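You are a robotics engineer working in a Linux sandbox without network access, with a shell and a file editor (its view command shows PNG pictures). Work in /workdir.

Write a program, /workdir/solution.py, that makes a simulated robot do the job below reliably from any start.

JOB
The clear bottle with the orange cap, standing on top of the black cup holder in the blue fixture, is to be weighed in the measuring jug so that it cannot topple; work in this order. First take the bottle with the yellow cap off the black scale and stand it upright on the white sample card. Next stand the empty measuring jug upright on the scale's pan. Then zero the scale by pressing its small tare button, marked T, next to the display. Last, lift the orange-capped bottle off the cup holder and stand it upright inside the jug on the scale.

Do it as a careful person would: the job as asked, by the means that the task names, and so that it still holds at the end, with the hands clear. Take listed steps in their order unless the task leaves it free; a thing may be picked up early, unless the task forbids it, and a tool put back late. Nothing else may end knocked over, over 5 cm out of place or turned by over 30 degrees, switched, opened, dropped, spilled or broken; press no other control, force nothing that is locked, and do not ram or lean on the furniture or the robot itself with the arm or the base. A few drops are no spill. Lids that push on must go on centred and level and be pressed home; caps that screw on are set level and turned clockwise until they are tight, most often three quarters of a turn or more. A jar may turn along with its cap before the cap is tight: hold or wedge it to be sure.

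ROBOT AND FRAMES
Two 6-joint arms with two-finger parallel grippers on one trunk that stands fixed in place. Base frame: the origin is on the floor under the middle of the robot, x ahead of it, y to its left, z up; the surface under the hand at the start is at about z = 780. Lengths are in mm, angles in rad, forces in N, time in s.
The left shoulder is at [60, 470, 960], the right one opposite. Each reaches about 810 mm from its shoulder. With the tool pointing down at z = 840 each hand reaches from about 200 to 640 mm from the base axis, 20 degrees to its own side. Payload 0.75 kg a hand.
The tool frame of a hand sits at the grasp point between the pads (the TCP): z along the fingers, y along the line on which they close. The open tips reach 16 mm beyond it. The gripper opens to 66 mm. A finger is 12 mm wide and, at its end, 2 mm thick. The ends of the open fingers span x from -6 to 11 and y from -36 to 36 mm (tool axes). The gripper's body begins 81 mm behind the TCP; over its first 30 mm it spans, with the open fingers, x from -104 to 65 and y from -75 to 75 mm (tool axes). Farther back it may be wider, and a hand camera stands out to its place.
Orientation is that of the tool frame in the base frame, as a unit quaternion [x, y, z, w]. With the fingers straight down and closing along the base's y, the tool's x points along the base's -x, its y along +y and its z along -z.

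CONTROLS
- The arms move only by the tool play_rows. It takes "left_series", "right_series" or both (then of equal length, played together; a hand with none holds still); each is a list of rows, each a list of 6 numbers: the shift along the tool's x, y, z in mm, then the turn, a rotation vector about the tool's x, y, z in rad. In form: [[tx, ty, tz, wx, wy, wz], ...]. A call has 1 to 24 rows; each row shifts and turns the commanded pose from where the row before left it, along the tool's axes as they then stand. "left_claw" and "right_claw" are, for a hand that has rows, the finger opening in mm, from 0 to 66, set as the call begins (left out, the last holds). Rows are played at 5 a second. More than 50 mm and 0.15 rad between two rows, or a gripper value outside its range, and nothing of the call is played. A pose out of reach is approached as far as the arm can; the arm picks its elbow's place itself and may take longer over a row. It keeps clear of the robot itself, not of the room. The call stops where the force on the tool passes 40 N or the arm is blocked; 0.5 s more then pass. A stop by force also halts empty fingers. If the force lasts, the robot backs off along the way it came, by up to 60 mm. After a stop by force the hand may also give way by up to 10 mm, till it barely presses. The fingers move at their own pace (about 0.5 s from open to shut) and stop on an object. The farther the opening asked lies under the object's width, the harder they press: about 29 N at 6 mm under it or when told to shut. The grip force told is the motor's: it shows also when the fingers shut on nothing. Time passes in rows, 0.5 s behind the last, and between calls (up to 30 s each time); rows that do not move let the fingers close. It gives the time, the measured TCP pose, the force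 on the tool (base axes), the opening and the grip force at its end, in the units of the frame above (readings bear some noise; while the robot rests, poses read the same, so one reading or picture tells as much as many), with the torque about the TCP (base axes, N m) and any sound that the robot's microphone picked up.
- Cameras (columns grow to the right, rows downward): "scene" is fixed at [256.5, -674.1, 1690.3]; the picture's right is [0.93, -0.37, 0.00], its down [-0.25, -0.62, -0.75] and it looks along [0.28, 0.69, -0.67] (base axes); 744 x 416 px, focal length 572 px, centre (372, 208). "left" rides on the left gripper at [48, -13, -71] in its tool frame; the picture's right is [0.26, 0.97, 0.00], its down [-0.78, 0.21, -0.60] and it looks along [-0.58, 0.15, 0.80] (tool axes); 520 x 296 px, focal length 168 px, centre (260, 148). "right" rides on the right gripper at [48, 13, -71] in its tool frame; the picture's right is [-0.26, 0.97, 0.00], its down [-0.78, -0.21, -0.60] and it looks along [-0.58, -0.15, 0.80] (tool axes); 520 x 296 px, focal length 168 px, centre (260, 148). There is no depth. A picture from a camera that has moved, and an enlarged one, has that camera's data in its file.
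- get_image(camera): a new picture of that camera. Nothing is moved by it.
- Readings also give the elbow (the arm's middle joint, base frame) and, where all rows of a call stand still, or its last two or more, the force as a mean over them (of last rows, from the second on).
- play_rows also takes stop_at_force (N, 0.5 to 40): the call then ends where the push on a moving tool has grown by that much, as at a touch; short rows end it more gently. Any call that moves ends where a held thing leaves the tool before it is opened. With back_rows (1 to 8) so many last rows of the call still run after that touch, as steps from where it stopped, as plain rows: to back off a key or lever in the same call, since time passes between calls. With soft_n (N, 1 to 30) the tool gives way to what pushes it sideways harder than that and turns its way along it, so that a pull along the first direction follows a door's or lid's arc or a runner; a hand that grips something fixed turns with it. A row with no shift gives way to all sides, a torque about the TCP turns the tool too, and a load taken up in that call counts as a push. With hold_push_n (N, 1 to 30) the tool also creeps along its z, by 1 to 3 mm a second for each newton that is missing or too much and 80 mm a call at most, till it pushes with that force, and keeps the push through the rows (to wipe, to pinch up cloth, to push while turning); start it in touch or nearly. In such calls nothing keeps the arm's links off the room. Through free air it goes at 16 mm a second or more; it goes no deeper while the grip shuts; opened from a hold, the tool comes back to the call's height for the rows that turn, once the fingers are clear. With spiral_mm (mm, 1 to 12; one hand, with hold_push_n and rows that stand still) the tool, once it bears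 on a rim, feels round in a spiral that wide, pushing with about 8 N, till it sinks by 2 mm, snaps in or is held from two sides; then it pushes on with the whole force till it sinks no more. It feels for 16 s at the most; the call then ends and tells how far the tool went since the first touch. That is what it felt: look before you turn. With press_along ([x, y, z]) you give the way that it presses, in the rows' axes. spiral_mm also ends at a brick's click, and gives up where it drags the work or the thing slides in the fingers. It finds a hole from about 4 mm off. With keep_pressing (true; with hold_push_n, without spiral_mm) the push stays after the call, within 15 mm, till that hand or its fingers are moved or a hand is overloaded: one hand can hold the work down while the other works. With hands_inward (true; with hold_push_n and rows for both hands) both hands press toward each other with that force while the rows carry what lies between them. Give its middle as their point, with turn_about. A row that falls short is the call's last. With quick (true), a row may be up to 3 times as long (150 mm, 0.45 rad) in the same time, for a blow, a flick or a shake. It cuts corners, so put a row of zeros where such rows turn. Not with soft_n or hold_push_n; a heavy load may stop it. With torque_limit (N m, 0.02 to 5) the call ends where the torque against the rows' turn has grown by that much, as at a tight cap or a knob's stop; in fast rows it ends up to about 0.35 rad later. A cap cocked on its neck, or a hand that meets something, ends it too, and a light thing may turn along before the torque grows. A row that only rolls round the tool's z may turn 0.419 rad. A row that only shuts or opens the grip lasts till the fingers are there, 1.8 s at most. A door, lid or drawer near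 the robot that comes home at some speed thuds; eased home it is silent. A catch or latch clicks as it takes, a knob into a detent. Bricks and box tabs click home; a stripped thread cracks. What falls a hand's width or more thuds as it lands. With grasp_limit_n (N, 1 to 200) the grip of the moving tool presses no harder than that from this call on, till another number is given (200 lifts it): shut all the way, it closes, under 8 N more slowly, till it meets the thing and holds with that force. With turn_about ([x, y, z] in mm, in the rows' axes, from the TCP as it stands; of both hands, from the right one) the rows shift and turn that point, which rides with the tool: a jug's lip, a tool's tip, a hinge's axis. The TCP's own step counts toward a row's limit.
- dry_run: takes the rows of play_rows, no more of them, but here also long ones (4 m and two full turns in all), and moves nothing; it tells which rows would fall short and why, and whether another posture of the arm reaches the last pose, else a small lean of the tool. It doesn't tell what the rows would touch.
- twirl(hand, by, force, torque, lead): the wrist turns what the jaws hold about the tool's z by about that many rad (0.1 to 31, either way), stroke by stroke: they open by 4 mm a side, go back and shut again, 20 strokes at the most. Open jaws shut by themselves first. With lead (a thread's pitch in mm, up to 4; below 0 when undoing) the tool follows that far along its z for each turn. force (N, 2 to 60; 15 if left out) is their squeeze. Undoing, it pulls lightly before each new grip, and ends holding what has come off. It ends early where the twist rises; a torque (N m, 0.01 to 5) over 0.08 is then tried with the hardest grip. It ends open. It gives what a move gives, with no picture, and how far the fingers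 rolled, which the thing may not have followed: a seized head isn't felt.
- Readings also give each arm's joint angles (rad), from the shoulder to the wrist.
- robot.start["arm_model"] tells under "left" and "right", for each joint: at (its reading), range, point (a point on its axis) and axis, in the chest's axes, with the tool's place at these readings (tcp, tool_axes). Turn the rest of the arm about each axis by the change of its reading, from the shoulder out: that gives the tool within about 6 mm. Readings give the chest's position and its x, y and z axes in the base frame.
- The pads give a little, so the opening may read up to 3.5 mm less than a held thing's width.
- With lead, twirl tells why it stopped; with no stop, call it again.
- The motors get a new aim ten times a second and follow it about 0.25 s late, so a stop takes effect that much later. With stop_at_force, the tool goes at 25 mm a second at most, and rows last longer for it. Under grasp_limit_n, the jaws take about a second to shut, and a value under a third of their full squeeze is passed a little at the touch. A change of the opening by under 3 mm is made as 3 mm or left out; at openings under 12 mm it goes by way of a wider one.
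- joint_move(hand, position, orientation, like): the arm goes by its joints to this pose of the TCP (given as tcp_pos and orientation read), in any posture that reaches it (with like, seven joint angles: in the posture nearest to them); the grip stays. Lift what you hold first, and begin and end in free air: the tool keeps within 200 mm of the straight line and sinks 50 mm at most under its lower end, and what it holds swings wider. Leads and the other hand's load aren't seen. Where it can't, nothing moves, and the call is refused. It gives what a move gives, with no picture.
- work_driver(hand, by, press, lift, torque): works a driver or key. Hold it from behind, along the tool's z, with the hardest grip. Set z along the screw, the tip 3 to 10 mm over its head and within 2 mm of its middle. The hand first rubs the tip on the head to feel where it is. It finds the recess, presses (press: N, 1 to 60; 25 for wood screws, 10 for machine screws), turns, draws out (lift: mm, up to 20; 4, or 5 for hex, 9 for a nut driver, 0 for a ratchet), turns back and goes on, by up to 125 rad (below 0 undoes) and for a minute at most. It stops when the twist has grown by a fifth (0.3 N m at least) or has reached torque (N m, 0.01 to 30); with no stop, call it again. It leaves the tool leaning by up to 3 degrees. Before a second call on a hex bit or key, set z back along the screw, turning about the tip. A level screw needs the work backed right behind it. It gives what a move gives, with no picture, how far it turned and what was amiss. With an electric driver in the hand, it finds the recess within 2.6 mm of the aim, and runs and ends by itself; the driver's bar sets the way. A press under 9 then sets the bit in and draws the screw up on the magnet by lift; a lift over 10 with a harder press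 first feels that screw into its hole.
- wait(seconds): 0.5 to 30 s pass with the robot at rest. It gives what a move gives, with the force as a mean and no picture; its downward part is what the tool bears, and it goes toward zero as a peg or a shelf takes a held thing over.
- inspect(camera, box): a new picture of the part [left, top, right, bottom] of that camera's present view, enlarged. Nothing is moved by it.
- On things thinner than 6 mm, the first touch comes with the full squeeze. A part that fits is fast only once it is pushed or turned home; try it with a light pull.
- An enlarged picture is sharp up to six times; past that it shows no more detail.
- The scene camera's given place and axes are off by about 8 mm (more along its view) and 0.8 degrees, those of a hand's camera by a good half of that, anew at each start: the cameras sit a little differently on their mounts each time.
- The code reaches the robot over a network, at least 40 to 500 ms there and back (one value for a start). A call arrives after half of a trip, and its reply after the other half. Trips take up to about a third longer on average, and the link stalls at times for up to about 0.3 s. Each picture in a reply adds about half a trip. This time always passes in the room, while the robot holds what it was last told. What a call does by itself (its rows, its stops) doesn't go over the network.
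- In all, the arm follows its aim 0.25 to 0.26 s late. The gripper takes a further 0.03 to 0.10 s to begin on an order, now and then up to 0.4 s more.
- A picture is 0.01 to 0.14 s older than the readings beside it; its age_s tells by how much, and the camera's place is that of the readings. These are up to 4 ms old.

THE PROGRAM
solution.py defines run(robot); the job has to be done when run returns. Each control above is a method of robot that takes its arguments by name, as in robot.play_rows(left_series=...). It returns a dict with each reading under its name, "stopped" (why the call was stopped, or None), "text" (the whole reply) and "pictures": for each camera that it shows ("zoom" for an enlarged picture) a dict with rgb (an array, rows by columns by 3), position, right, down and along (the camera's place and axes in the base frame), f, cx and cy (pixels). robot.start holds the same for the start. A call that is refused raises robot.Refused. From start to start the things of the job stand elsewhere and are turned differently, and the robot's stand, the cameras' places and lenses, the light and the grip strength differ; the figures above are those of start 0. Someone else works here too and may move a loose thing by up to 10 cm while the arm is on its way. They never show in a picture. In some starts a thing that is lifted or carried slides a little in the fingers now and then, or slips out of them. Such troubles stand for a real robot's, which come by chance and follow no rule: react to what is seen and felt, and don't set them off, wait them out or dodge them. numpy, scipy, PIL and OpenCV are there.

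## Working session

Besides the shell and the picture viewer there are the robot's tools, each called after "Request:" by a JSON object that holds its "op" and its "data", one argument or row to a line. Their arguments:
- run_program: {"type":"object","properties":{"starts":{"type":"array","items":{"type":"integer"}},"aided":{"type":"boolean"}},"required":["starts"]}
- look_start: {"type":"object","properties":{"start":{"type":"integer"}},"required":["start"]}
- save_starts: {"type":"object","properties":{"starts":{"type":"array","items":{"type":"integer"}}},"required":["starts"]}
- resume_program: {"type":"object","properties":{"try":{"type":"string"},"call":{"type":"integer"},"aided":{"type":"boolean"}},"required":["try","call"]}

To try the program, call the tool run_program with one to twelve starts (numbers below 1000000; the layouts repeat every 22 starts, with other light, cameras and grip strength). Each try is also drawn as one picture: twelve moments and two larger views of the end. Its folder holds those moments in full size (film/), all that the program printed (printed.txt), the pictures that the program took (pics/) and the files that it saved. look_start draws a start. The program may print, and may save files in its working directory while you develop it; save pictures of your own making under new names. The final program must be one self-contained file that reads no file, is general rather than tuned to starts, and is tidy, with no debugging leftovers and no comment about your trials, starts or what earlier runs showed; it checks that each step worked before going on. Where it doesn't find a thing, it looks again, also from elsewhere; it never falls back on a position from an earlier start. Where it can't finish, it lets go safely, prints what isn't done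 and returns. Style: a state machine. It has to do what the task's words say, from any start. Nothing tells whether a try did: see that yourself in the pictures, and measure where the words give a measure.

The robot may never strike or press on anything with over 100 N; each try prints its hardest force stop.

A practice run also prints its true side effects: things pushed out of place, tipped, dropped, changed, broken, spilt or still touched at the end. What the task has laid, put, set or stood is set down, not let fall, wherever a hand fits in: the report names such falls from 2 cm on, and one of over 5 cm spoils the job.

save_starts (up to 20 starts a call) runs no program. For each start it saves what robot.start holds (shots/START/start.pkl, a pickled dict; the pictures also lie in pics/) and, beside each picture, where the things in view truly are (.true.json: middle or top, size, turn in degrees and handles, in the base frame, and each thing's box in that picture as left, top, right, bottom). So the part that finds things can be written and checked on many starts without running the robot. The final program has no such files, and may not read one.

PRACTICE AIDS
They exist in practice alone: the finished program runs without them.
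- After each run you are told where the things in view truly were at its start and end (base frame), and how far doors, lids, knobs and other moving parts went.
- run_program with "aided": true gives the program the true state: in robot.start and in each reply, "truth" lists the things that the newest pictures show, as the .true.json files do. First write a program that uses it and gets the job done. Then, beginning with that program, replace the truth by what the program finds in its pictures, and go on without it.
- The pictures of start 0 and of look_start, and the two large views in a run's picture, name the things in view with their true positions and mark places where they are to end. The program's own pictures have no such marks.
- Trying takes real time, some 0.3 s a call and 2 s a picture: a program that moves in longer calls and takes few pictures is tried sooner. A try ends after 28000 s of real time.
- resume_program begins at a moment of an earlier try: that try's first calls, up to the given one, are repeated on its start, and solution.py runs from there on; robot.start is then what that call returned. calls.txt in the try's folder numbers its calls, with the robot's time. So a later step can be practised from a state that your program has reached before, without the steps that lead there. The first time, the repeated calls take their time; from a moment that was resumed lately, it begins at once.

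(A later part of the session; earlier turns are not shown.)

Request:
{"op": "run_program", "data": {
  "starts": [184,185,186,187,188,189,190,191,192,193,194,195],
  "aided": true
}}

```text
start 184: the program ran to its end; ended at 340 s after 241 calls; force stops 0; side effects: none; picture: runs/025_start184/film.png
truly, at the start (base frame, mm): spare bottle with the yellow cap middle [398.0, -118.0, 893.0], turned -90.0 degrees; test card top [687.0, 143.0, 782.0], turned -41.0 degrees; measuring jug middle [365.0, 236.0, 852.0], turned -12.0 degrees; bench scale pan top [398.0, -118.0, 798.0], turned -90.0 degrees; bench scale tare button middle [294.0, -173.0, 799.0], slid to -0.0 (shut 0.0, open 2.0); plastic bottle middle [731.0, -190.0, 1111.0], turned 175.0 degrees; bottle cap middle [650.0, 572.0, 1000.0], turned -60.0 degrees; bottle cap middle [398.0, -118.0, 983.0], turned -90.0 degrees; hex key middle [520.0, -410.0, 782.0], turned -70.0 degrees
truly, at the end (base frame, mm): spare bottle with the yellow cap middle [684.0, 140.0, 878.0], turned -57.0 degrees; test card top [687.0, 143.0, 782.0], turned -41.0 degrees; measuring jug middle [401.0, -132.0, 870.0], turned -56.0 degrees; bench scale tare button middle [294.0, -173.0, 799.0], slid to -0.0 (shut 0.0, open 2.0); plastic bottle middle [398.0, -117.0, 897.0], turned -160.0 degrees; spanner middle [505.0, -620.0, 784.0], turned -96.0 degrees; hex key middle [520.0, -410.0, 782.0], turned -70.0 degrees
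truly, parts that move: bench scale tare button slides from 0 (shut) to 2 (open) mm: -0 at the start, -0 to 1.7 on the way, -0 at the end; clamp lever turns from 0 (shut) to 75 (open) degrees: 0 at the start, 0 to 0 on the way, 0 at the end; black star knob turns from 0 (shut) to 270 (open) degrees: 0 at the start, 0 to 0 on the way, 0 at the end; brass thumb screw turns from 0 (shut) to 360 (open) degrees: 0 at the start, 0 to 0 on the way, 0 at the end; front hold-down finger turns from 0 (shut) to 80 (open) degrees: 0 at the start, 0 to 0 on the way, 0 at the end; front probe tip slides from 0 (shut) to 4 (open) mm: 3.4 at the start, 3.4 to 3.4 on the way, 3.4 at the end; left probe tip slides from 0 (shut) to 4 (open) mm: 3 at the start, 3 to 3 on the way, 3 at the end; rear hold-down finger turns from 0 (shut) to 80 (open) degrees: -0 at the start, -0 to -0 on the way, -0 at the end
The job is done.

start 185: the program ran to its end; ended at 402 s after 232 calls; force stops 0; side effects: none; picture: runs/025_start185/film.png
truly, at the start (base frame, mm): spare bottle with the yellow cap middle [398.0, 68.0, 893.0], turned -90.0 degrees; test card top [723.0, 382.0, 782.0], turned -178.0 degrees; measuring jug middle [346.0, 359.0, 852.0], turned 170.0 degrees; bench scale pan top [398.0, 68.0, 798.0], turned -90.0 degrees; plastic bottle middle [761.0, -282.0, 1111.0], turned 18.0 degrees; jug top [360.0, 357.0, 784.0], turned 170.0 degrees; bottle cap middle [398.0, 68.0, 983.0], turned -90.0 degrees; hex key middle [520.0, -460.0, 782.0], turned -70.0 degrees; clamp lever middle [624.0, -245.0, 954.0], turned to 0.0 degrees (shut 0.0, open 75.0)
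truly, at the end (base frame, mm): spare bottle with the yellow cap middle [727.0, 379.0, 878.0], turned -48.0 degrees; test card top [723.0, 382.0, 782.0], turned -178.0 degrees; measuring jug middle [395.0, 73.0, 870.0], turned 114.0 degrees; bench scale pan top [398.0, 68.0, 798.0], turned -90.0 degrees; bench scale tare button middle [294.0, 13.0, 799.0], slid to -0.0 (shut 0.0, open 2.0); plastic bottle middle [404.0, 60.0, 897.0], turned 60.0 degrees; jug top [401.0, 60.0, 802.0], turned 114.0 degrees; spanner middle [505.0, -670.0, 784.0], turned -96.0 degrees; hex key middle [520.0, -460.0, 782.0], turned -70.0 degrees
truly, parts that move: clamp lever turns from 0 (shut) to 75 (open) degrees: 0 at the start, 0 to 0 on the way, 0 at the end; bench scale tare button slides from 0 (shut) to 2 (open) mm: -0 at the start, -0 to 2 on the way, -0 at the end; front hold-down finger turns from 0 (shut) to 80 (open) degrees: 0 at the start, 0 to 0 on the way, 0 at the end; black star knob turns from 0 (shut) to 270 (open) degrees: 0 at the start, 0 to 0 on the way, 0 at the end; brass thumb screw turns from 0 (shut) to 360 (open) degrees: 0 at the start, 0 to 0 on the way, 0 at the end; front probe tip slides from 0 (shut) to 4 (open) mm: 3.2 at the start, 3.2 to 3.4 on the way, 3.4 at the end; height gauge slide slides from 0 (shut) to 190 (open) mm: 0 at the start, 0 to 0 on the way, 0 at the end; rear hold-down finger turns from 0 (shut) to 80 (open) degrees: -0 at the start, -0 to -0 on the way, -0 at the end
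The job is done.

start 186: the program ran to its end; ended at 348 s after 248 calls; force stops 0; side effects: none; picture: runs/025_start186/film.png
truly, at the start (base frame, mm): spare bottle with the yellow cap middle [398.0, -271.0, 893.0], turned -90.0 degrees; test card top [608.0, 44.0, 782.0], turned 77.0 degrees; measuring jug middle [405.0, -64.0, 852.0], turned 24.0 degrees; bench scale pan top [398.0, -271.0, 798.0], turned -90.0 degrees; bench scale tare button middle [294.0, -326.0, 799.0], slid to -0.0 (shut 0.0, open 2.0); plastic bottle middle [737.0, -285.0, 1111.0], turned 69.0 degrees; bottle cap middle [398.0, -271.0, 983.0], turned -90.0 degrees; bottle cap middle [650.0, 419.0, 1000.0], turned -60.0 degrees; clamp lever middle [624.0, -295.0, 954.0], turned to 0.0 degrees (shut 0.0, open 75.0); sample bottle two middle [610.0, 539.0, 875.0], turned -98.0 degrees; bench scale middle [380.0, -271.0, 789.0], turned -90.0 degrees; front hold-down finger middle [696.0, -320.0, 1019.0], turned to 0.0 degrees (shut 0.0, open 80.0); brass thumb screw middle [636.0, -303.0, 921.0], turned to 0.0 degrees (shut 0.0, open 360.0); tall bottle middle [650.0, 419.0, 893.0], turned -60.0 degrees; black star knob middle [669.0, -277.0, 960.0], turned to 0.0 degrees (shut 0.0, open 270.0)
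truly, at the end (base frame, mm): spare bottle with the yellow cap middle [603.0, 43.0, 878.0], turned -78.0 degrees; test card top [608.0, 44.0, 782.0], turned 77.0 degrees; measuring jug middle [410.0, -280.0, 870.0], turned -49.0 degrees; bench scale pan top [398.0, -271.0, 798.0], turned -90.0 degrees; bench scale tare button middle [294.0, -326.0, 799.0], slid to -0.0 (shut 0.0, open 2.0); plastic bottle middle [404.0, -264.0, 897.0], turned 84.0 degrees; jug top [400.0, -269.0, 802.0], turned -49.0 degrees; bottle cap middle [404.0, -264.0, 987.0], turned 84.0 degrees; bottle cap middle [650.0, 419.0, 1000.0], turned -60.0 degrees; sample bottle two middle [610.0, 539.0, 875.0], turned -98.0 degrees; sample bottle one middle [610.0, 649.0, 875.0], turned -80.0 degrees; spanner middle [505.0, -720.0, 784.0], turned -96.0 degrees
truly, parts that move: bench scale tare button slides from 0 (shut) to 2 (open) mm: -0 at the start, -0 to 2 on the way, -0 at the end; clamp lever turns from 0 (shut) to 75 (open) degrees: 0 at the start, 0 to 0 on the way, 0 at the end; front hold-down finger turns from 0 (shut) to 80 (open) degrees: 0 at the start, 0 to 0 on the way, 0 at the end; brass thumb screw turns from 0 (shut) to 360 (open) degrees: 0 at the start, 0 to 0 on the way, 0 at the end; black star knob turns from 0 (shut) to 270 (open) degrees: 0 at the start, 0 to 0 on the way, 0 at the end; front probe tip slides from 0 (shut) to 4 (open) mm: 3.2 at the start, 3.2 to 3.4 on the way, 3.4 at the end; left probe tip slides from 0 (shut) to 4 (open) mm: 3 at the start, 3 to 3 on the way, 3 at the end
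The job is done.

start 187: the program ran to its end; ended at 338 s after 226 calls; force stops 0; side effects: none; picture: runs/025_start187/film.png
truly, at the start (base frame, mm): spare bottle with the yellow cap middle [398.0, -74.0, 893.0], turned -90.0 degrees; test card top [652.0, 302.0, 782.0], turned -58.0 degrees; measuring jug middle [297.0, 166.0, 852.0], turned 180.0 degrees; bench scale pan top [398.0, -74.0, 798.0], turned -90.0 degrees; bench scale tare button middle [294.0, -129.0, 799.0], slid to -0.0 (shut 0.0, open 2.0); plastic bottle middle [748.0, -284.0, 1111.0], turned 47.0 degrees; bottle cap middle [650.0, 616.0, 1000.0], turned -60.0 degrees; clamp lever middle [624.0, -295.0, 954.0], turned to 0.0 degrees (shut 0.0, open 75.0); hex key middle [520.0, -510.0, 782.0], turned -70.0 degrees; bottle cap middle [398.0, -74.0, 983.0], turned -90.0 degrees; front hold-down finger middle [696.0, -320.0, 1019.0], turned to 0.0 degrees (shut 0.0, open 80.0)
truly, at the end (base frame, mm): spare bottle with the yellow cap middle [649.0, 300.0, 878.0], turned -47.0 degrees; test card top [652.0, 302.0, 782.0], turned -58.0 degrees; measuring jug middle [392.0, -67.0, 870.0], turned 116.0 degrees; bench scale tare button middle [294.0, -129.0, 799.0], slid to -0.0 (shut 0.0, open 2.0); plastic bottle middle [394.0, -74.0, 897.0], turned 83.0 degrees; bottle cap middle [650.0, 616.0, 1000.0], turned -60.0 degrees; spanner middle [505.0, -720.0, 784.0], turned -96.0 degrees; tall bottle middle [650.0, 616.0, 893.0], turned -60.0 degrees
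truly, parts that move: bench scale tare button slides from 0 (shut) to 2 (open) mm: -0 at the start, -0 to 2 on the way, -0 at the end; clamp lever turns from 0 (shut) to 75 (open) degrees: 0 at the start, 0 to 0 on the way, 0 at the end; front hold-down finger turns from 0 (shut) to 80 (open) degrees: 0 at the start, 0 to 0 on the way, 0 at the end; black star knob turns from 0 (shut) to 270 (open) degrees: 0 at the start, 0 to 0 on the way, 0 at the end; brass thumb screw turns from 0 (shut) to 360 (open) degrees: 0 at the start, 0 to 0 on the way, 0 at the end; front probe tip slides from 0 (shut) to 4 (open) mm: 3.3 at the start, 3.3 to 3.3 on the way, 3.3 at the end
The job is done.

start 188: the program ran to its end; ended at 354 s after 274 calls; force stops 0; side effects: none; picture: runs/025_start188/film.png
truly, at the start (base frame, mm): spare bottle with the yellow cap middle [398.0, -153.0, 893.0], turned -90.0 degrees; test card top [639.0, 126.0, 782.0], turned -12.0 degrees; measuring jug middle [389.0, 104.0, 852.0], turned 38.0 degrees; bench scale pan top [398.0, -153.0, 798.0], turned -90.0 degrees; bench scale tare button middle [294.0, -208.0, 799.0], slid to -0.0 (shut 0.0, open 2.0); plastic bottle middle [762.0, -393.0, 1111.0], turned 82.0 degrees; bottle cap middle [398.0, -153.0, 983.0], turned -90.0 degrees; bottle cap middle [650.0, 537.0, 1000.0], turned -60.0 degrees; clamp lever middle [624.0, -395.0, 954.0], turned to 0.0 degrees (shut 0.0, open 75.0); brass thumb screw middle [636.0, -402.0, 921.0], turned to 0.0 degrees (shut 0.0, open 360.0); front hold-down finger middle [696.0, -420.0, 1019.0], turned to 0.0 degrees (shut 0.0, open 80.0); black star knob middle [669.0, -376.0, 960.0], turned to 0.0 degrees (shut 0.0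, open 270.0)
truly, at the end (base frame, mm): spare bottle with the yellow cap middle [641.0, 126.0, 878.0], turned -60.0 degrees; test card top [640.0, 126.0, 782.0], turned -12.0 degrees; measuring jug middle [412.0, -155.0, 870.0], turned -17.0 degrees; bench scale tare button middle [294.0, -208.0, 799.0], slid to -0.0 (shut 0.0, open 2.0); plastic bottle middle [402.0, -146.0, 897.0], turned 119.0 degrees; bottle cap middle [650.0, 537.0, 1000.0], turned -60.0 degrees; hex key middle [520.0, -610.0, 782.0], turned -70.0 degrees; clamp lever middle [624.0, -395.0, 954.0], turned to 0.0 degrees (shut 0.0, open 75.0); sample bottle two middle [610.0, 657.0, 875.0], turned -98.0 degrees; brass thumb screw middle [636.0, -402.0, 921.0], turned to 0.0 degrees (shut 0.0, open 360.0); tall bottle middle [650.0, 537.0, 893.0], turned -60.0 degrees
truly, parts that move: bench scale tare button slides from 0 (shut) to 2 (open) mm: -0 at the start, -0 to 2 on the way, -0 at the end; clamp lever turns from 0 (shut) to 75 (open) degrees: 0 at the start, 0 to 0 on the way, 0 at the end; brass thumb screw turns from 0 (shut) to 360 (open) degrees: 0 at the start, 0 to 0 on the way, 0 at the end; front hold-down finger turns from 0 (shut) to 80 (open) degrees: 0 at the start, 0 to 0 on the way, 0 at the end; black star knob turns from 0 (shut) to 270 (open) degrees: 0 at the start, 0 to 0 on the way, 0 at the end; front probe tip slides from 0 (shut) to 4 (open) mm: 3.2 at the start, 3.2 to 3.4 on the way, 3.4 at the end; rear hold-down finger turns from 0 (shut) to 80 (open) degrees: -0 at the start, -0 to -0 on the way, -0 at the end
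Setback in pick up: the jug is not in the fingers
The job is done.

start 189: the program ran to its end; ended at 397 s after 262 calls; force stops 0; side effects: none; picture: runs/025_start189/film.png
truly, at the start (base frame, mm): spare bottle with the yellow cap middle [398.0, -17.0, 893.0], turned -90.0 degrees; test card top [703.0, 304.0, 782.0], turned -103.0 degrees; measuring jug middle [441.0, 320.0, 852.0], turned -110.0 degrees; bench scale pan top [398.0, -17.0, 798.0], turned -90.0 degrees; plastic bottle middle [745.0, -248.0, 1111.0], turned -180.0 degrees; jug top [446.0, 334.0, 784.0], turned -110.0 degrees; hex key middle [520.0, -460.0, 782.0], turned -70.0 degrees; bottle cap middle [650.0, 673.0, 1000.0], turned -60.0 degrees; clamp lever middle [624.0, -245.0, 954.0], turned to 0.0 degrees (shut 0.0, open 75.0)
truly, at the end (base frame, mm): spare bottle with the yellow cap middle [705.0, 305.0, 878.0], turned -49.0 degrees; measuring jug middle [407.0, -33.0, 870.0], turned -61.0 degrees; plastic bottle middle [402.0, -13.0, 897.0], turned -145.0 degrees; spanner middle [505.0, -670.0, 784.0], turned -96.0 degrees; hex key middle [520.0, -460.0, 782.0], turned -70.0 degrees
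truly, parts that move: clamp lever turns from 0 (shut) to 75 (open) degrees: 0 at the start, 0 to 0 on the way, 0 at the end; bench scale tare button slides from 0 (shut) to 2 (open) mm: -0 at the start, -0 to 0.8 on the way, -0 at the end; brass thumb screw turns from 0 (shut) to 360 (open) degrees: 0 at the start, 0 to 0 on the way, 0 at the end; black star knob turns from 0 (shut) to 270 (open) degrees: 0 at the start, 0 to 0 on the way, 0 at the end; front hold-down finger turns from 0 (shut) to 80 (open) degrees: 0 at the start, 0 to 0 on the way, 0 at the end; rear hold-down finger turns from 0 (shut) to 80 (open) degrees: -0 at the start, -0 to -0 on the way, -0 at the end
Setback in tare: the display does not show zero
The job is done.

start 190: the program ran to its end; ended at 304 s after 231 calls; force stops 0; side effects: none; picture: runs/025_start190/film.png
truly, at the start (base frame, mm): spare bottle with the yellow cap middle [398.0, -81.0, 893.0], turned -90.0 degrees; test card top [640.0, 300.0, 782.0], turned 56.0 degrees; measuring jug middle [389.0, 167.0, 852.0], turned -169.0 degrees; bench scale pan top [398.0, -81.0, 798.0], turned -90.0 degrees; bench scale tare button middle [294.0, -136.0, 799.0], slid to -0.0 (shut 0.0, open 2.0); plastic bottle middle [749.0, -258.0, 1111.0], turned 41.0 degrees; bottle cap middle [650.0, 609.0, 1000.0], turned -60.0 degrees; clamp lever middle [624.0, -295.0, 954.0], turned to 0.0 degrees (shut 0.0, open 75.0); hex key middle [520.0, -510.0, 782.0], turned -70.0 degrees; bottle cap middle [398.0, -81.0, 983.0], turned -90.0 degrees; front hold-down finger middle [696.0, -320.0, 1019.0], turned to 0.0 degrees (shut 0.0, open 80.0)
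truly, at the end (base frame, mm): spare bottle with the yellow cap middle [639.0, 297.0, 878.0], turned -48.0 degrees; test card top [640.0, 300.0, 782.0], turned 56.0 degrees; measuring jug middle [393.0, -69.0, 870.0], turned 117.0 degrees; bench scale tare button middle [294.0, -136.0, 799.0], slid to -0.0 (shut 0.0, open 2.0); plastic bottle middle [403.0, -82.0, 897.0], turned 73.0 degrees; hex key middle [520.0, -510.0, 782.0], turned -70.0 degrees; spanner middle [505.0, -720.0, 784.0], turned -96.0 degrees
truly, parts that move: bench scale tare button slides from 0 (shut) to 2 (open) mm: -0 at the start, -0 to 2 on the way, -0 at the end; clamp lever turns from 0 (shut) to 75 (open) degrees: 0 at the start, 0 to 0 on the way, 0 at the end; front hold-down finger turns from 0 (shut) to 80 (open) degrees: 0 at the start, 0 to 0 on the way, 0 at the end; black star knob turns from 0 (shut) to 270 (open) degrees: 0 at the start, 0 to 0 on the way, 0 at the end; brass thumb screw turns from 0 (shut) to 360 (open) degrees: 0 at the start, 0 to 0 on the way, 0 at the end; front probe tip slides from 0 (shut) to 4 (open) mm: 3.2 at the start, 3.2 to 3.4 on the way, 3.4 at the end
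The job is done.

start 191: the program ran to its end; ended at 337 s after 253 calls; force stops 0; side effects: none; picture: runs/025_start191/film.png
truly, at the start (base frame, mm): spare bottle with the yellow cap middle [398.0, -96.0, 893.0], turned -90.0 degrees; test card top [665.0, 262.0, 782.0], turned 111.0 degrees; measuring jug middle [425.0, 236.0, 852.0], turned 81.0 degrees; bench scale pan top [398.0, -96.0, 798.0], turned -90.0 degrees; bench scale tare button middle [294.0, -151.0, 799.0], slid to -0.0 (shut 0.0, open 2.0); plastic bottle middle [742.0, -262.0, 1111.0], turned -74.0 degrees; bottle cap middle [650.0, 594.0, 1000.0], turned -60.0 degrees; clamp lever middle [624.0, -295.0, 954.0], turned to 0.0 degrees (shut 0.0, open 75.0); bottle cap middle [398.0, -96.0, 983.0], turned -90.0 degrees; hex key middle [520.0, -510.0, 782.0], turned -70.0 degrees; brass thumb screw middle [636.0, -302.0, 921.0], turned to 0.0 degrees (shut 0.0, open 360.0); front hold-down finger middle [696.0, -320.0, 1019.0], turned to 0.0 degrees (shut 0.0, open 80.0)
truly, at the end (base frame, mm): spare bottle with the yellow cap middle [669.0, 265.0, 878.0], turned -50.0 degrees; test card top [665.0, 262.0, 782.0], turned 111.0 degrees; measuring jug middle [394.0, -78.0, 870.0], turned 113.0 degrees; bench scale tare button middle [294.0, -151.0, 799.0], slid to -0.0 (shut 0.0, open 2.0); plastic bottle middle [409.0, -95.0, 897.0], turned -43.0 degrees; bottle cap middle [650.0, 594.0, 1000.0], turned -60.0 degrees; tall bottle middle [650.0, 594.0, 893.0], turned -60.0 degrees; sample bottle two middle [610.0, 714.0, 875.0], turned -98.0 degrees; spanner middle [505.0, -720.0, 784.0], turned -96.0 degrees
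truly, parts that move: bench scale tare button slides from 0 (shut) to 2 (open) mm: -0 at the start, -0 to 2 on the way, -0 at the end; clamp lever turns from 0 (shut) to 75 (open) degrees: 0 at the start, 0 to 0 on the way, 0 at the end; brass thumb screw turns from 0 (shut) to 360 (open) degrees: 0 at the start, 0 to 0 on the way, 0 at the end; front hold-down finger turns from 0 (shut) to 80 (open) degrees: 0 at the start, 0 to 0 on the way, 0 at the end; black star knob turns from 0 (shut) to 270 (open) degrees: 0 at the start, 0 to 0 on the way, 0 at the end; front probe tip slides from 0 (shut) to 4 (open) mm: 3.3 at the start, 3.3 to 3.4 on the way, 3.4 at the end; rear hold-down finger turns from 0 (shut) to 80 (open) degrees: -0 at the start, -0 to -0 on the way, -0 at the end; rear steel lock screw turns from 0 (shut) to 180 (open) degrees: 0 at the start, 0 to 0 on the way, 0 at the end
The job is done.

start 192: the program ran to its end; ended at 332 s after 220 calls; force stops 0; side effects: none; picture: runs/025_start192/film.png
truly, at the start (base frame, mm): spare bottle with the yellow cap middle [398.0, 70.0, 893.0], turned -90.0 degrees; test card top [648.0, 290.0, 782.0], turned -93.0 degrees; measuring jug middle [362.0, 261.0, 852.0], turned 157.0 degrees; bench scale pan top [398.0, 70.0, 798.0], turned -90.0 degrees; bench scale tare button middle [294.0, 15.0, 799.0], slid to -0.0 (shut 0.0, open 2.0); plastic bottle middle [735.0, -239.0, 1111.0], turned 68.0 degrees; jug top [375.0, 255.0, 784.0], turned 157.0 degrees; bottle cap middle [398.0, 70.0, 983.0], turned -90.0 degrees; hex key middle [520.0, -460.0, 782.0], turned -70.0 degrees; clamp lever middle [624.0, -245.0, 954.0], turned to 0.0 degrees (shut 0.0, open 75.0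)
truly, at the end (base frame, mm): spare bottle with the yellow cap middle [647.0, 288.0, 878.0], turned -58.0 degrees; test card top [648.0, 290.0, 782.0], turned -93.0 degrees; measuring jug middle [392.0, 80.0, 870.0], turned 114.0 degrees; bench scale pan top [398.0, 70.0, 798.0], turned -90.0 degrees; bench scale tare button middle [294.0, 15.0, 799.0], slid to -0.0 (shut 0.0, open 2.0); plastic bottle middle [402.0, 71.0, 897.0], turned 107.0 degrees; jug top [398.0, 67.0, 802.0], turned 114.0 degrees; spanner middle [505.0, -670.0, 784.0], turned -96.0 degrees; hex key middle [520.0, -460.0, 782.0], turned -70.0 degrees
truly, parts that move: bench scale tare button slides from 0 (shut) to 2 (open) mm: -0 at the start, -0 to 1.9 on the way, -0 at the end; clamp lever turns from 0 (shut) to 75 (open) degrees: 0 at the start, 0 to 0 on the way, 0 at the end; front hold-down finger turns from 0 (shut) to 80 (open) degrees: 0 at the start, 0 to 0 on the way, 0 at the end; brass thumb screw turns from 0 (shut) to 360 (open) degrees: 0 at the start, 0 to 0 on the way, 0 at the end; black star knob turns from 0 (shut) to 270 (open) degrees: 0 at the start, 0 to 0 on the way, 0 at the end; front probe tip slides from 0 (shut) to 4 (open) mm: 3.2 at the start, 3.2 to 3.2 on the way, 3.2 at the end; rear hold-down finger turns from 0 (shut) to 80 (open) degrees: -0 at the start, -0 to -0 on the way, -0 at the end
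The job is done.

start 193: the program ran to its end; ended at 309 s after 225 calls; force stops 0; side effects: none; picture: runs/025_start193/film.png
truly, at the start (base frame, mm): spare bottle with the yellow cap middle [398.0, -312.0, 893.0], turned -90.0 degrees; test card top [571.0, 70.0, 782.0], turned 114.0 degrees; measuring jug middle [287.0, -54.0, 852.0], turned -177.0 degrees; bench scale pan top [398.0, -312.0, 798.0], turned -90.0 degrees; bench scale tare button middle [294.0, -367.0, 799.0], slid to -0.0 (shut 0.0, open 2.0); plastic bottle middle [768.0, -315.0, 1111.0], turned 102.0 degrees; bottle cap middle [398.0, -312.0, 983.0], turned -90.0 degrees; bottle cap middle [650.0, 378.0, 1000.0], turned -60.0 degrees; clamp lever middle [624.0, -295.0, 954.0], turned to 0.0 degrees (shut 0.0, open 75.0); sample bottle two middle [610.0, 498.0, 875.0], turned -98.0 degrees; bench scale middle [380.0, -312.0, 789.0], turned -90.0 degrees; front hold-down finger middle [696.0, -320.0, 1019.0], turned to 0.0 degrees (shut 0.0, open 80.0); black star knob middle [669.0, -277.0, 960.0], turned to 0.0 degrees (shut 0.0, open 270.0)
truly, at the end (base frame, mm): spare bottle with the yellow cap middle [570.0, 73.0, 878.0], turned -69.0 degrees; test card top [571.0, 70.0, 782.0], turned 114.0 degrees; measuring jug middle [388.0, -296.0, 870.0], turned 127.0 degrees; bench scale pan top [398.0, -312.0, 798.0], turned -90.0 degrees; plastic bottle middle [403.0, -305.0, 897.0], turned 115.0 degrees; jug top [397.0, -307.0, 802.0], turned 127.0 degrees; bottle cap middle [403.0, -305.0, 987.0], turned 115.0 degrees; hex key middle [520.0, -510.0, 782.0], turned -70.0 degrees; sample bottle two middle [610.0, 498.0, 875.0], turned -98.0 degrees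; bench scale middle [380.0, -312.0, 789.0], turned -90.0 degrees; bottle cap middle [650.0, 378.0, 1000.0], turned -60.0 degrees; spanner middle [505.0, -720.0, 784.0], turned -96.0 degrees
truly, parts that move: bench scale tare button slides from 0 (shut) to 2 (open) mm: -0 at the start, -0 to 2 on the way, -0 at the end; clamp lever turns from 0 (shut) to 75 (open) degrees: 0 at the start, 0 to 0 on the way, 0 at the end; front hold-down finger turns from 0 (shut) to 80 (open) degrees: 0 at the start, 0 to 0 on the way, 0 at the end; black star knob turns from 0 (shut) to 270 (open) degrees: 0 at the start, 0 to 0 on the way, 0 at the end; brass thumb screw turns from 0 (shut) to 360 (open) degrees: 0 at the start, 0 to 0 on the way, 0 at the end; front probe tip slides from 0 (shut) to 4 (open) mm: 3.2 at the start, 3.2 to 3.3 on the way, 3.3 at the end; left probe tip slides from 0 (shut) to 4 (open) mm: 3 at the start, 3 to 3 on the way, 3 at the end; rear hold-down finger turns from 0 (shut) to 80 (open) degrees: -0 at the start, -0 to -0 on the way, -0 at the end
The job is done.

start 194: the program ran to its end; ended at 317 s after 237 calls; force stops 0; side effects: none; picture: runs/025_start194/film.png
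truly, at the start (base frame, mm): spare bottle with the yellow cap middle [398.0, -202.0, 893.0], turned -90.0 degrees; test card top [582.0, 239.0, 782.0], turned -8.0 degrees; measuring jug middle [375.0, 41.0, 852.0], turned -168.0 degrees; bench scale pan top [398.0, -202.0, 798.0], turned -90.0 degrees; bench scale tare button middle [294.0, -257.0, 799.0], slid to -0.0 (shut 0.0, open 2.0); plastic bottle middle [744.0, -256.0, 1111.0], turned -106.0 degrees; jug top [389.0, 44.0, 784.0], turned -168.0 degrees; bottle cap middle [398.0, -202.0, 983.0], turned -90.0 degrees; bottle cap middle [650.0, 488.0, 1000.0], turned -60.0 degrees; clamp lever middle [624.0, -295.0, 954.0], turned to 0.0 degrees (shut 0.0, open 75.0); hex key middle [520.0, -510.0, 782.0], turned -70.0 degrees; front hold-down finger middle [696.0, -320.0, 1019.0], turned to 0.0 degrees (shut 0.0, open 80.0); tall bottle middle [650.0, 488.0, 893.0], turned -60.0 degrees; sample bottle two middle [610.0, 608.0, 875.0], turned -98.0 degrees
truly, at the end (base frame, mm): spare bottle with the yellow cap middle [584.0, 236.0, 878.0], turned -51.0 degrees; test card top [583.0, 239.0, 782.0], turned -8.0 degrees; measuring jug middle [398.0, -191.0, 870.0], turned 115.0 degrees; bench scale tare button middle [294.0, -257.0, 799.0], slid to -0.0 (shut 0.0, open 2.0); plastic bottle middle [403.0, -204.0, 897.0], turned -85.0 degrees; bottle cap middle [403.0, -204.0, 987.0], turned -85.0 degrees; hex key middle [520.0, -510.0, 782.0], turned -70.0 degrees; spanner middle [505.0, -720.0, 784.0], turned -96.0 degrees
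truly, parts that move: bench scale tare button slides from 0 (shut) to 2 (open) mm: -0 at the start, -0 to 2 on the way, -0 at the end; clamp lever turns from 0 (shut) to 75 (open) degrees: 0 at the start, 0 to 0 on the way, 0 at the end; front hold-down finger turns from 0 (shut) to 80 (open) degrees: 0 at the start, 0 to 0 on the way, 0 at the end; black star knob turns from 0 (shut) to 270 (open) degrees: 0 at the start, 0 to 0 on the way, 0 at the end; brass thumb screw turns from 0 (shut) to 360 (open) degrees: 0 at the start, 0 to 0 on the way, 0 at the end; front probe tip slides from 0 (shut) to 4 (open) mm: 3.2 at the start, 3.2 to 3.4 on the way, 3.4 at the end; left probe tip slides from 0 (shut) to 4 (open) mm: 3 at the start, 3 to 3 on the way, 3 at the end; rear hold-down finger turns from 0 (shut) to 80 (open) degrees: -0 at the start, -0 to -0 on the way, -0 at the end
The job is done.

start 195: the program ran to its end; ended at 319 s after 239 calls; force stops 0; side effects: none; picture: runs/025_start195/film.png
truly, at the start (base frame, mm): spare bottle with the yellow cap middle [398.0, -244.0, 893.0], turned -90.0 degrees; test card top [554.0, 42.0, 782.0], turned -27.0 degrees; measuring jug middle [357.0, 30.0, 852.0], turned 140.0 degrees; bench scale pan top [398.0, -244.0, 798.0], turned -90.0 degrees; bench scale tare button middle [294.0, -299.0, 799.0], slid to -0.0 (shut 0.0, open 2.0); plastic bottle middle [761.0, -350.0, 1111.0], turned 144.0 degrees; bottle cap middle [398.0, -244.0, 983.0], turned -90.0 degrees; bottle cap middle [650.0, 446.0, 1000.0], turned -60.0 degrees; clamp lever middle [624.0, -295.0, 954.0], turned to 0.0 degrees (shut 0.0, open 75.0); sample bottle two middle [610.0, 566.0, 875.0], turned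 -98.0 degrees; bench scale middle [380.0, -244.0, 789.0], turned -90.0 degrees; tall bottle middle [650.0, 446.0, 893.0], turned -60.0 degrees
truly, at the end (base frame, mm): spare bottle with the yellow cap middle [555.0, 42.0, 878.0], turned -78.0 degrees; test card top [554.0, 42.0, 782.0], turned -27.0 degrees; measuring jug middle [399.0, -226.0, 870.0], turned 101.0 degrees; bench scale pan top [398.0, -244.0, 798.0], turned -90.0 degrees; plastic bottle middle [405.0, -238.0, 897.0], turned 168.0 degrees; jug top [402.0, -240.0, 802.0], turned 101.0 degrees; bottle cap middle [405.0, -238.0, 987.0], turned 168.0 degrees; bottle cap middle [650.0, 446.0, 1000.0], turned -60.0 degrees; hex key middle [520.0, -510.0, 782.0], turned -70.0 degrees; sample bottle two middle [610.0, 566.0, 875.0], turned -98.0 degrees; spanner middle [505.0, -720.0, 784.0], turned -96.0 degrees; sample bottle one middle [610.0, 676.0, 875.0], turned -80.0 degrees
truly, parts that move: bench scale tare button slides from 0 (shut) to 2 (open) mm: -0 at the start, -0 to 2 on the way, -0 at the end; clamp lever turns from 0 (shut) to 75 (open) degrees: 0 at the start, 0 to 0 on the way, 0 at the end; brass thumb screw turns from 0 (shut) to 360 (open) degrees: 0 at the start, 0 to 0 on the way, 0 at the end; black star knob turns from 0 (shut) to 270 (open) degrees: 0 at the start, 0 to 0 on the way, 0 at the end; front hold-down finger turns from 0 (shut) to 80 (open) degrees: 0 at the start, 0 to 0 on the way, 0 at the end; front probe tip slides from 0 (shut) to 4 (open) mm: 3.3 at the start, 3.3 to 3.4 on the way, 3.4 at the end; rear hold-down finger turns from 0 (shut) to 80 (open) degrees: -0 at the start, -0 to -0 on the way, -0 at the end
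The job is done.
```

```bash
cd /workdir; python3 w/rep.py 025 | cut -c1-400; python3 w/t16.py 025; awk '/^== aim/{p=1} /^== approach O/{exit} p' runs/025_start189/log.txt | grep -v "^    new" | cut -c1-170; ls runs/025_start189/ink*
```

```text
025_start184 Y5 J5 O6 apY@37 pk li ca pd apJ@77 pk li ca pd aim@122 tare@140 <click> apO@164 pk li ca pd review@237 "ok" t340 n241 cpu44 Fmax24
025_start185 Y5 J9 O3 apY@40 pk li ca pd apJ@86 pk li ca SLID J [0, 0, -9, 1, 0] pd aim@122 tare@140 <click> apO@159 pk li ca pd review@228 "ok" t401 n232 cpu38 Fmax26
025_start186 Y5 J3 O5 apY@41 pk li ca pd apJ@103 pk li ca SLID J [-1, 11, 0, 2, 0] pd aim@145 tare@159 <click> apO@183 pk li ca pd review@244 "ok" t348 n248 cpu58 Fmax34
025_start187 Y4 J6 O7 apY@36 pk li ca pd apJ@76 pk li ca pd aim@113 tare@130 <click> apO@152 pk li ca pd review@222 "ok" t337 n226 cpu42 Fmax26
025_start188 Y1 J2 O5 apY@39 pk li ca pd apJ@96 pk MOVED J in pick_up [22, -46, 0, -1, 0] "!pick up: the jug is not in the fingers" recover@114 apJ@125 pk li ca pd aim@164 tare@179 <click> apO@201 pk li ca pd review@270 "ok" t354 n274 cpu51 Fmax25
025_start189 Y1 J4 O8 apY@37 pk li ca pd apJ@75 pk li ca TILT J 5 in carry pd aim@113 tare@129 "!tare: the display does not show zero" recover@152 aim@155 tare@168 <click> apO@189 pk li ca pd review@258 "ok" t397 n262 cpu44 Fmax31
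025_start190 Y4 J2 O4 apY@37 pk li ca pd apJ@76 pk li ca TILT J 5 in carry pd aim@119 tare@134 <click> apO@158 pk li ca pd review@227 "ok" t304 n231 cpu40 Fmax23
025_start191 Y4 J5 O9 apY@41 pk li ca pd apJ@89 pk li ca pd aim@130 tare@148 <click> apO@170 pk li ca SLID O [2, -8, 1, 1, 1] SLID O [-2, 9, -1, -1, 0] SLID O [0, -9, 1, 0, 0] pd review@248 "ok" t336 n253 cpu46 Fmax25
025_start192 Y3 J3 O4 apY@39 pk li ca pd apJ@77 pk li ca pd aim@113 tare@131 <click> apO@149 pk li ca pd review@216 "ok" t332 n220 cpu46 Fmax24
025_start193 Y4 J5 O7 apY@38 pk li ca pd apJ@85 pk li ca pd aim@122 tare@136 <click> apO@159 pk li ca pd review@221 "ok" t309 n225 cpu39 Fmax25
025_start194 Y4 J6 O2 apY@36 pk li ca pd apJ@93 pk li SLID J [3, 0, -12, -1, 0] ca pd aim@126 tare@140 <click> apO@160 pk li ca pd review@233 "ok" t317 n237 cpu37 Fmax27
025_start195 Y1 J5 O3 apY@36 pk li ca pd apJ@82 MOVED J in approach [-21, 20, 0, 0, 0] MOVED J in approach [-20, 18, 0, 1, 0] apJ@93 pk MOVED J in pick_up [1, 8, 4, 9, 6] TILT J 6 in pick_up li ca pd aim@131 tare@145 <click> apO@166 pk li ca pd review@235 "ok" t318 n239 cpu42 Fmax26
== aim - t=187 call=113 cpu=28 
   glide l [271.0, 95.0, 1120.0] p30 t0 miss [-2.6  2.8  4.6] w 65.9 c 114 q3 1.55 F 17
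   jump l [214.0, 654.0, 1120.0] p0 t0 miss [-0.2 -0.9  3.2]
   jump r [278.0, -99.0, 1120.0] p36 t0 miss [0.4 1.  2.2]
   glide r [295.0, -70.0, 997.0] p36 t0 miss [-1.7  0.5 -0.3] w 65.9 c 118 q3 1.9 F 16
  look right c 120 seen SCJYO Sh-0.63/0.9 Ch-0.99/0.0 Jh+0.89/0.9 Yh+1.01/1.0
    at S[296, -12, 798, 0] C[704, 311, 782, 82] J[402, -15, 943, 297] Y[705, 311, 966, 41] O[746, -239, 1200, 0]
    err [ 2.8 -3.9  4.8] [-0.3 -0.4  0.4  1.7 -0.5  2.9  0.  -0.1  0. ] mount [ 10.5  -1.9 -13.7] 1.8
   glide r [295.0, -70.0, 981.0] p36 t0 miss [ 0.7  0.1 -0. ] w 65.9 c 121 q3 1.92 F 7
   glide r [295.0, -70.0, 965.0] p36 t0 miss [ 0.3 -0.1 -0.6] w 65.9 c 122 q3 1.96 F 8
   glide r [295.0, -70.0, 949.0] p36 t0 miss [ 1.3 -0.6  1.3] w 65.9 c 123 q3 1.98 F 7
   glide r [295.0, -70.0, 933.0] p36 t0 miss [-1.  -0.7 -0.8] w 65.9 c 124 q3 2.02 F 7
   glide r [295.0, -70.0, 917.0] p36 t0 miss [ 0.1  1.  -0.4] w 65.9 c 125 q3 2.03 F 6
   glide r [295.0, -70.0, 901.0] p36 t0 miss [-0.  -0.8  0.4] w 65.9 c 126 q3 2.05 F 7
   glide r [295.0, -70.0, 886.0] p36 t0 miss [1.5 0.9 0.8] w 65.9 c 127 q3 2.06 F 7
  look right c 129 seen SCJYO Sh+1.44/0.9 Ch-0.86/0.0 Jh-0.52/0.0 Yh-0.13/1.0
    at S[298, -11, 798, -1] C[705, 311, 782, 82] J[404, -14, 943, 297] Y[706, 312, 966, 41] O[748, -238, 1200, 0]
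    err [ 1.7 -4.7  7.6] [-0.3 -0.4  0.6  1.4 -0.8  2.9  0.  -0.1  0. ] mount [ 10.5  -1.9 -13.7] 1.8
== tare - t=217 call=129 cpu=32 
   claw 0.0 0.0 miss [-1.  -1.3  0.1]
   glide r [296.0, -69.0, 843.0] p36 t0 miss [-0.  -0.8 -0.2] w 0.0 c 132 q3 2.08 F 7
   glide r [296.0, -69.0, 827.0] p36 t0 miss [ 1.3 -0.4  0.3] w 0.0 c 134 q3 2.09 F 7
   touch r [296.0, -69.0, 817.0] p36 t0 miss [2.3 1.2 6. ] w 0.0 c 139 F 13
   relax [298.0, -68.0, 823.0] p36 t0 miss [-0.3 -0.6 -1.2]
   glide r [296.0, -69.0, 885.0] p36 t0 miss [-0.5  0.7 -3.8] w 0.0 c 143 q3 2.05 F 10
   glide r [278.0, -99.0, 1120.0] p36 t0 miss [-1.  -1.5  2.8] w 0.0 c 144 q3 1.68 F 8
   jump r [233.0, -137.0, 1120.0] p0 t0 miss [ 1.  -0.   1.2]
   claw 66.0 65.5 miss [1.  0.  1.6]
  look right c 148 seen SCJYO Sh+1.55/1.0 Ch-1.35/1.0 Jh+1.16/1.0 Yh+1.10/1.0
    at S[298, -12, 798, -1] C[705, 310, 782, 82] J[403, -15, 943, 297] Y[706, 311, 966, 41] O[747, -240, 1200, 0]
    err [ 2.  -4.1  8.4] [-0.3 -0.4  0.8  1.4 -1.   2.9  0.1 -0.2  0. ] mount [ 10.5  -1.9 -13.7] 1.8
  zero? False
  zero? False
PRINT Setback in tare: the display does not show zero
== recover - t=244 call=152 cpu=34 
   jump r [278.0, -571.0, 1120.0] p0 t0 miss [-0.8  1.4  2.9]
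   jump l [214.0, 654.0, 1120.0] p0 t0 miss [-2.2 -2.8  2.7]
  look None c 155 seen SCJYO 
    at S[298, -12, 798, -1] C[705, 310, 782, 82] J[403, -15, 943, 297] Y[706, 311, 966, 41] O[747, -240, 1200, 0]
== aim - t=252 call=155 cpu=34 
   jump r [278.0, -99.0, 1120.0] p36 t0 miss [ 0.8 -1.4  0.4]
   glide r [296.0, -70.0, 997.0] p36 t0 miss [ 0.8 -0.4  0. ] w 65.5 c 157 q3 1.89 F 18
  look right c 159 seen SCJYO Sh-0.52/0.9 Ch-1.23/0.0 Jh+0.87/0.9 Yh+1.01/1.0
    at S[298, -12, 798, -1] C[705, 310, 782, 82] J[403, -15, 943, 297] Y[706, 311, 966, 41] O[747, -239, 1200, 0]
    err [ 2.1 -4.3  9.1] [-0.2 -0.3  0.9  1.4 -1.   3.   0.1 -0.2  0. ] mount [ 10.5  -1.9 -13.7] 1.8
   glide r [296.0, -70.0, 981.0] p36 t0 miss [-0.2 -1.3 -0.4] w 65.5 c 160 q3 1.92 F 8
   glide r [296.0, -70.0, 965.0] p36 t0 miss [ 0.5  0.2 -0.5] w 65.5 c 161 q3 1.95 F 6
   glide r [296.0, -70.0, 949.0] p36 t0 miss [ 0.5 -0.5  1.2] w 65.5 c 162 q3 1.98 F 6
   glide r [296.0, -70.0, 933.0] p36 t0 miss [-0.2  0.2 -0.2] w 65.5 c 163 q3 2.0 F 6
   glide r [296.0, -70.0, 917.0] p36 t0 miss [-0.7  0.5  0.4] w 65.5 c 164 q3 2.02 F 7
   glide r [296.0, -70.0, 901.0] p36 t0 miss [-0.1  0.5  0.3] w 65.5 c 165 q3 2.04 F 8
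   glide r [296.0, -70.0, 885.0] p36 t0 miss [-0.1 -0.7 -0.8] w 65.5 c 166 q3 2.06 F 8
  look right c 168 seen SCJYO Sh+1.45/0.9 Ch-0.74/0.0 Jh-0.69/0.0 Yh-0.13/1.0
    at S[298, -12, 798, -1] C[705, 311, 782, 82] J[403, -14, 943, 297] Y[706, 311, 966, 41] O[747, -239, 1200, 0]
    err [ 1.9 -4.5 10. ] [-0.2 -0.3  1.   1.4 -1.1  3.   0.1 -0.2  0. ] mount [ 10.5  -1.9 -13.7] 1.8
== tare - t=271 call=168 cpu=38 
   claw 0.0 0.0 miss [-1.2 -1.1 -1.5]
   glide r [296.0, -69.0, 843.0] p36 t0 miss [0.7 0.4 0.6] w 0.0 c 171 q3 2.08 F 7
   glide r [296.0, -69.0, 827.0] p36 t0 miss [-0.  -0.1 -0.8] w 0.0 c 173 q3 2.09 F 8
  SOUND 282.2 heard click
   touch r [296.0, -69.0, 817.0] p36 t0 miss [1.4 0.6 6.2] w 0.0 c 178 F 16
   relax [297.0, -69.0, 824.0] p36 t0 miss [-0.5  1.   0.1]
   glide r [296.0, -69.0, 885.0] p36 t0 miss [ 0.4  0.3 -3.2] w 0.0 c 182 q3 2.05 F 11
   glide r [278.0, -99.0, 1120.0] p36 t0 miss [-1.9 -1.   1.8] w 0.0 c 183 q3 1.68 F 10
   jump r [233.0, -137.0, 1120.0] p0 t0 miss [2.1 0.4 0.8]
   claw 66.0 65.5 miss [1.8 0.2 1.4]
  look right c 187 seen SCJYO Sh+1.54/1.0 Ch-1.31/1.0 Jh+1.15/1.0 Yh+1.11/1.0
    at S[298, -12, 798, -1] C[705, 310, 782, 82] J[403, -15, 943, 297] Y[706, 311, 966, 41] O[747, -240, 1200, 0]
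    err [ 2.1 -4.2 10.8] [-0.2 -0.3  1.1  1.4 -1.3  3.   0.1 -0.2  0. ] mount [ 10.5  -1.9 -13.7] 1.8
  zero? True
runs/025_start189/ink150.png
runs/025_start189/ink152.png
runs/025_start189/ink189.png
```

```bash
cd /workdir; awk '/^== approach J/{p=1} /^== lift J/{exit} p' runs/025_start188/log.txt | grep -v "^    new\|^    err" | cut -c1-170 | head -40
```

```text
== approach J t=102 call=96 cpu=27 
   glide l [429.0, 249.0, 1120.0] p70 t0 miss [-2.5  1.8  6.5] w 65.5 c 99 q3 2.17 F 15
   jump l [278.0, 571.0, 1120.0] p0 t0 miss [-0.5  0.4  1. ]
   jump r [302.0, -115.0, 1120.0] p42 t0 miss [ 0.7 -0.8  0.1]
   glide r [403.0, 32.0, 989.0] p42 t0 miss [-0.6  0.7 -0.7] w 66.0 c 103 q3 1.35 F 20
  look right c 106 seen SCJYO Cs-1.71/1.0 Js+0.98/1.0 Jz+0.87/1.0 Ch+1.40/1.0 Jh+0.79/0.7 Yh-0.43/0.5
    at S[291, -152, 798, 0] C[634, 127, 782, 172] J[373, 95, 925, 39] Y[635, 126, 965, 0] O[755, -391, 1200, 0]
== pick_up J t=119 call=106 cpu=30 
      truth J [411.0, 58.0, 852.0, 37.0, 0.0, 780.0] 
   glide r [422.0, 64.0, 948.0] p42 t0 miss [-0.3 -0.4 -0.9] w 66.0 c 109 q3 1.19 F 22
  look None c 110 seen  Js-0.64/1.0
    at S[291, -152, 798, 0] C[634, 127, 782, 172] J[373, 95, 925, 39] Y[635, 126, 965, 0] O[755, -391, 1200, 0]
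      truth J [415.0, 58.0, 853.0, 38.0, 2.0, 778.0] 
   glide r [422.0, 64.0, 926.0] p42 t0 miss [-1.2  0.9  1.4] w 65.8 c 112 q3 1.23 F 8
      truth J [419.0, 54.0, 855.0, 38.0, 4.0, 777.0] 
   glide r [422.0, 64.0, 914.0] p42 t0 miss [ 0.6 -0.8  1.7] w 65.8 c 113 q3 1.25 F 6
      truth J [416.0, 55.0, 852.0, 39.0, 0.0, 780.0] 
      inhand J [-10, 1, -59, 0, 0] tcp [422.0, 63.0, 911.0] t 132.2 c 114 gf 25.8
   claw 0.0 0.0 miss [ 0.5 -1.2 -2.8]
PRINT Setback in pick up: the jug is not in the fingers
== recover J t=132 call=114 cpu=30 
   claw 2.0 2.1 miss [-0.4 -0.7 -3.2]
   claw 7.0 6.0 miss [ 0.  -0.8 -2.7]
      truth J [420.0, 51.0, 854.0, 42.0, 2.0, 779.0] 
   claw 66.0 63.7 miss [ 0.8 -0.6 -0.6]
      truth J [422.0, 50.0, 852.0, 41.0, 0.0, 780.0] 
   glide r [422.0, 64.0, 948.0] p42 t0 miss [ 0.6 -0.4 -1.4] w 65.8 c 119 q3 1.19 F 9
   glide r [301.0, -114.0, 1120.0] p42 t0 miss [-1.3 -2.5  9.3] w 65.8 c 121 q3 1.77 F 17
   jump r [278.0, -571.0, 1120.0] p0 t0 miss [-0.6  0.4  3. ]
   jump l [278.0, 571.0, 1120.0] p0 t0 miss [-0.3 -0.3  3.9]
    put J [406.9  41.  925.2  42. ]
  look None c 125 seen SCJYO Js+1.77/1.0 Jz+1.30/1.0
    at S[290, -152, 798, 0] C[634, 127, 782, 172] J[407, 41, 925, 42] Y[636, 126, 965, 0] O[756, -391, 1200, 0]
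== approach J t=151 call=125 cpu=33 
   jump r [335.0, -140.0, 1120.0] p30 t0 miss [ 1.  -1.3 -0.4]
   glide r [437.0, -17.0, 995.0] p30 t0 miss [-1.3  0.1 -0.5] w 65.8 c 129 q3 1.17 F 22
  look right c 131 seen SJYO Cs-1.27/1.0 Ch-1.20/1.0 Jh+0.69/0.7 Yh+1.12/1.0
    at S[291, -152, 798, 0] C[635, 127, 782, 172] J[407, 41, 925, 42] Y[636, 127, 965, 0] O[756, -391, 1200, 0]
== pick_up J t=164 call=131 cpu=35 
   glide r [453.0, 6.0, 947.0] p30 t0 miss [ 1.2 -0.8  1. ] w 65.8 c 133 q3 1.1 F 12
```

```bash
cd /workdir; awk '/^== approach J/{p=1} /^== carry J/{exit} p' runs/025_start195/log.txt | grep -v "^    new\|^    err" | cut -c1-170 | sed -n 4,40p
```

```text
      truth J [336.0, 50.0, 852.0, 140.0, 0.0, 780.0] 
   glide r [316.0, -7.0, 1000.0] p15 t45 miss [-0.2 -1.5 -4.5] w 65.5 c 90 q3 1.16 F 21
      truth J [316.0, 68.0, 852.0, 141.0, 0.0, 780.0] 
    put J [329.7  59.6 925.2 139.4]
  look right c 93 seen SCJYO Js+1.93/1.0 Jz+1.47/1.0 Ch-1.95/1.0 Jh+1.06/0.9 Yh-0.14/0.1
    at S[298, -243, 798, 0] C[557, 42, 782, 157] J[330, 60, 925, 140] Y[557, 43, 966, 0] O[762, -352, 1200, 0]
== approach J t=113 call=93 cpu=27 
   glide r [262.0, -105.0, 1120.0] p15 t45 miss [ 0.4 -0.9  6.5] w 65.5 c 96 q3 1.31 F 20
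   jump r [230.0, -75.0, 1120.0] p30 t30 miss [ 2.8 -0.1  1.5]
   glide r [274.0, 26.0, 995.0] p30 t30 miss [ 1.1 -3.2 -4.5] w 65.5 c 98 q3 1.43 F 20
   glide r [274.0, 26.0, 995.0] p30 t30 miss [-0.3  0.4 -1.2] w 65.5 c 99 q3 1.42 F 20
  look right c 101 seen SCJYO Ch-0.87/0.5 Jh+1.05/0.9 Yh-0.00/0.1
    at S[298, -243, 798, 0] C[557, 42, 782, 157] J[330, 60, 925, 140] Y[557, 43, 966, 0] O[762, -352, 1200, 0]
== pick_up J t=129 call=101 cpu=28 
   glide r [273.0, 54.0, 947.0] p30 t30 miss [ 0.5 -1.1  0.8] w 65.5 c 102 q3 1.39 F 18
  look None c 103 seen J 
    at S[298, -243, 798, 0] C[557, 42, 782, 157] J[330, 60, 925, 140] Y[557, 43, 966, 0] O[762, -352, 1200, 0]
   glide r [273.0, 54.0, 925.0] p30 t30 miss [-0.4  1.8 -0.6] w 65.5 c 104 q3 1.42 F 8
   glide r [273.0, 54.0, 913.0] p30 t30 miss [-0.2  0.7  1.1] w 65.5 c 105 q3 1.43 F 8
      truth J [317.0, 76.0, 856.0, 150.0, 6.0, 773.0] 
      inhand J [15, -48, -56, 6, 4] tcp [272.0, 55.0, 912.0] t 138.2 c 106 gf 26.0
   claw 0.0 3.6 miss [-0.6  0.6 -1. ]
== lift J t=138 call=106 cpu=29 
      truth J [316.0, 74.0, 885.0, 150.0, 5.0, 804.0] 
   glide r [273.0, 54.0, 953.0] p30 t30 miss [ -1.5  -0.1 -10.5] w 3.6 c 107 q3 1.37 F 12
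      truth J [318.0, 74.0, 894.0, 149.0, 6.0, 811.0] 
   glide r [273.0, 54.0, 953.0] p30 t30 miss [ 0.8 -1.9 -3.6] w 3.6 c 108 q3 1.38 F 25
```

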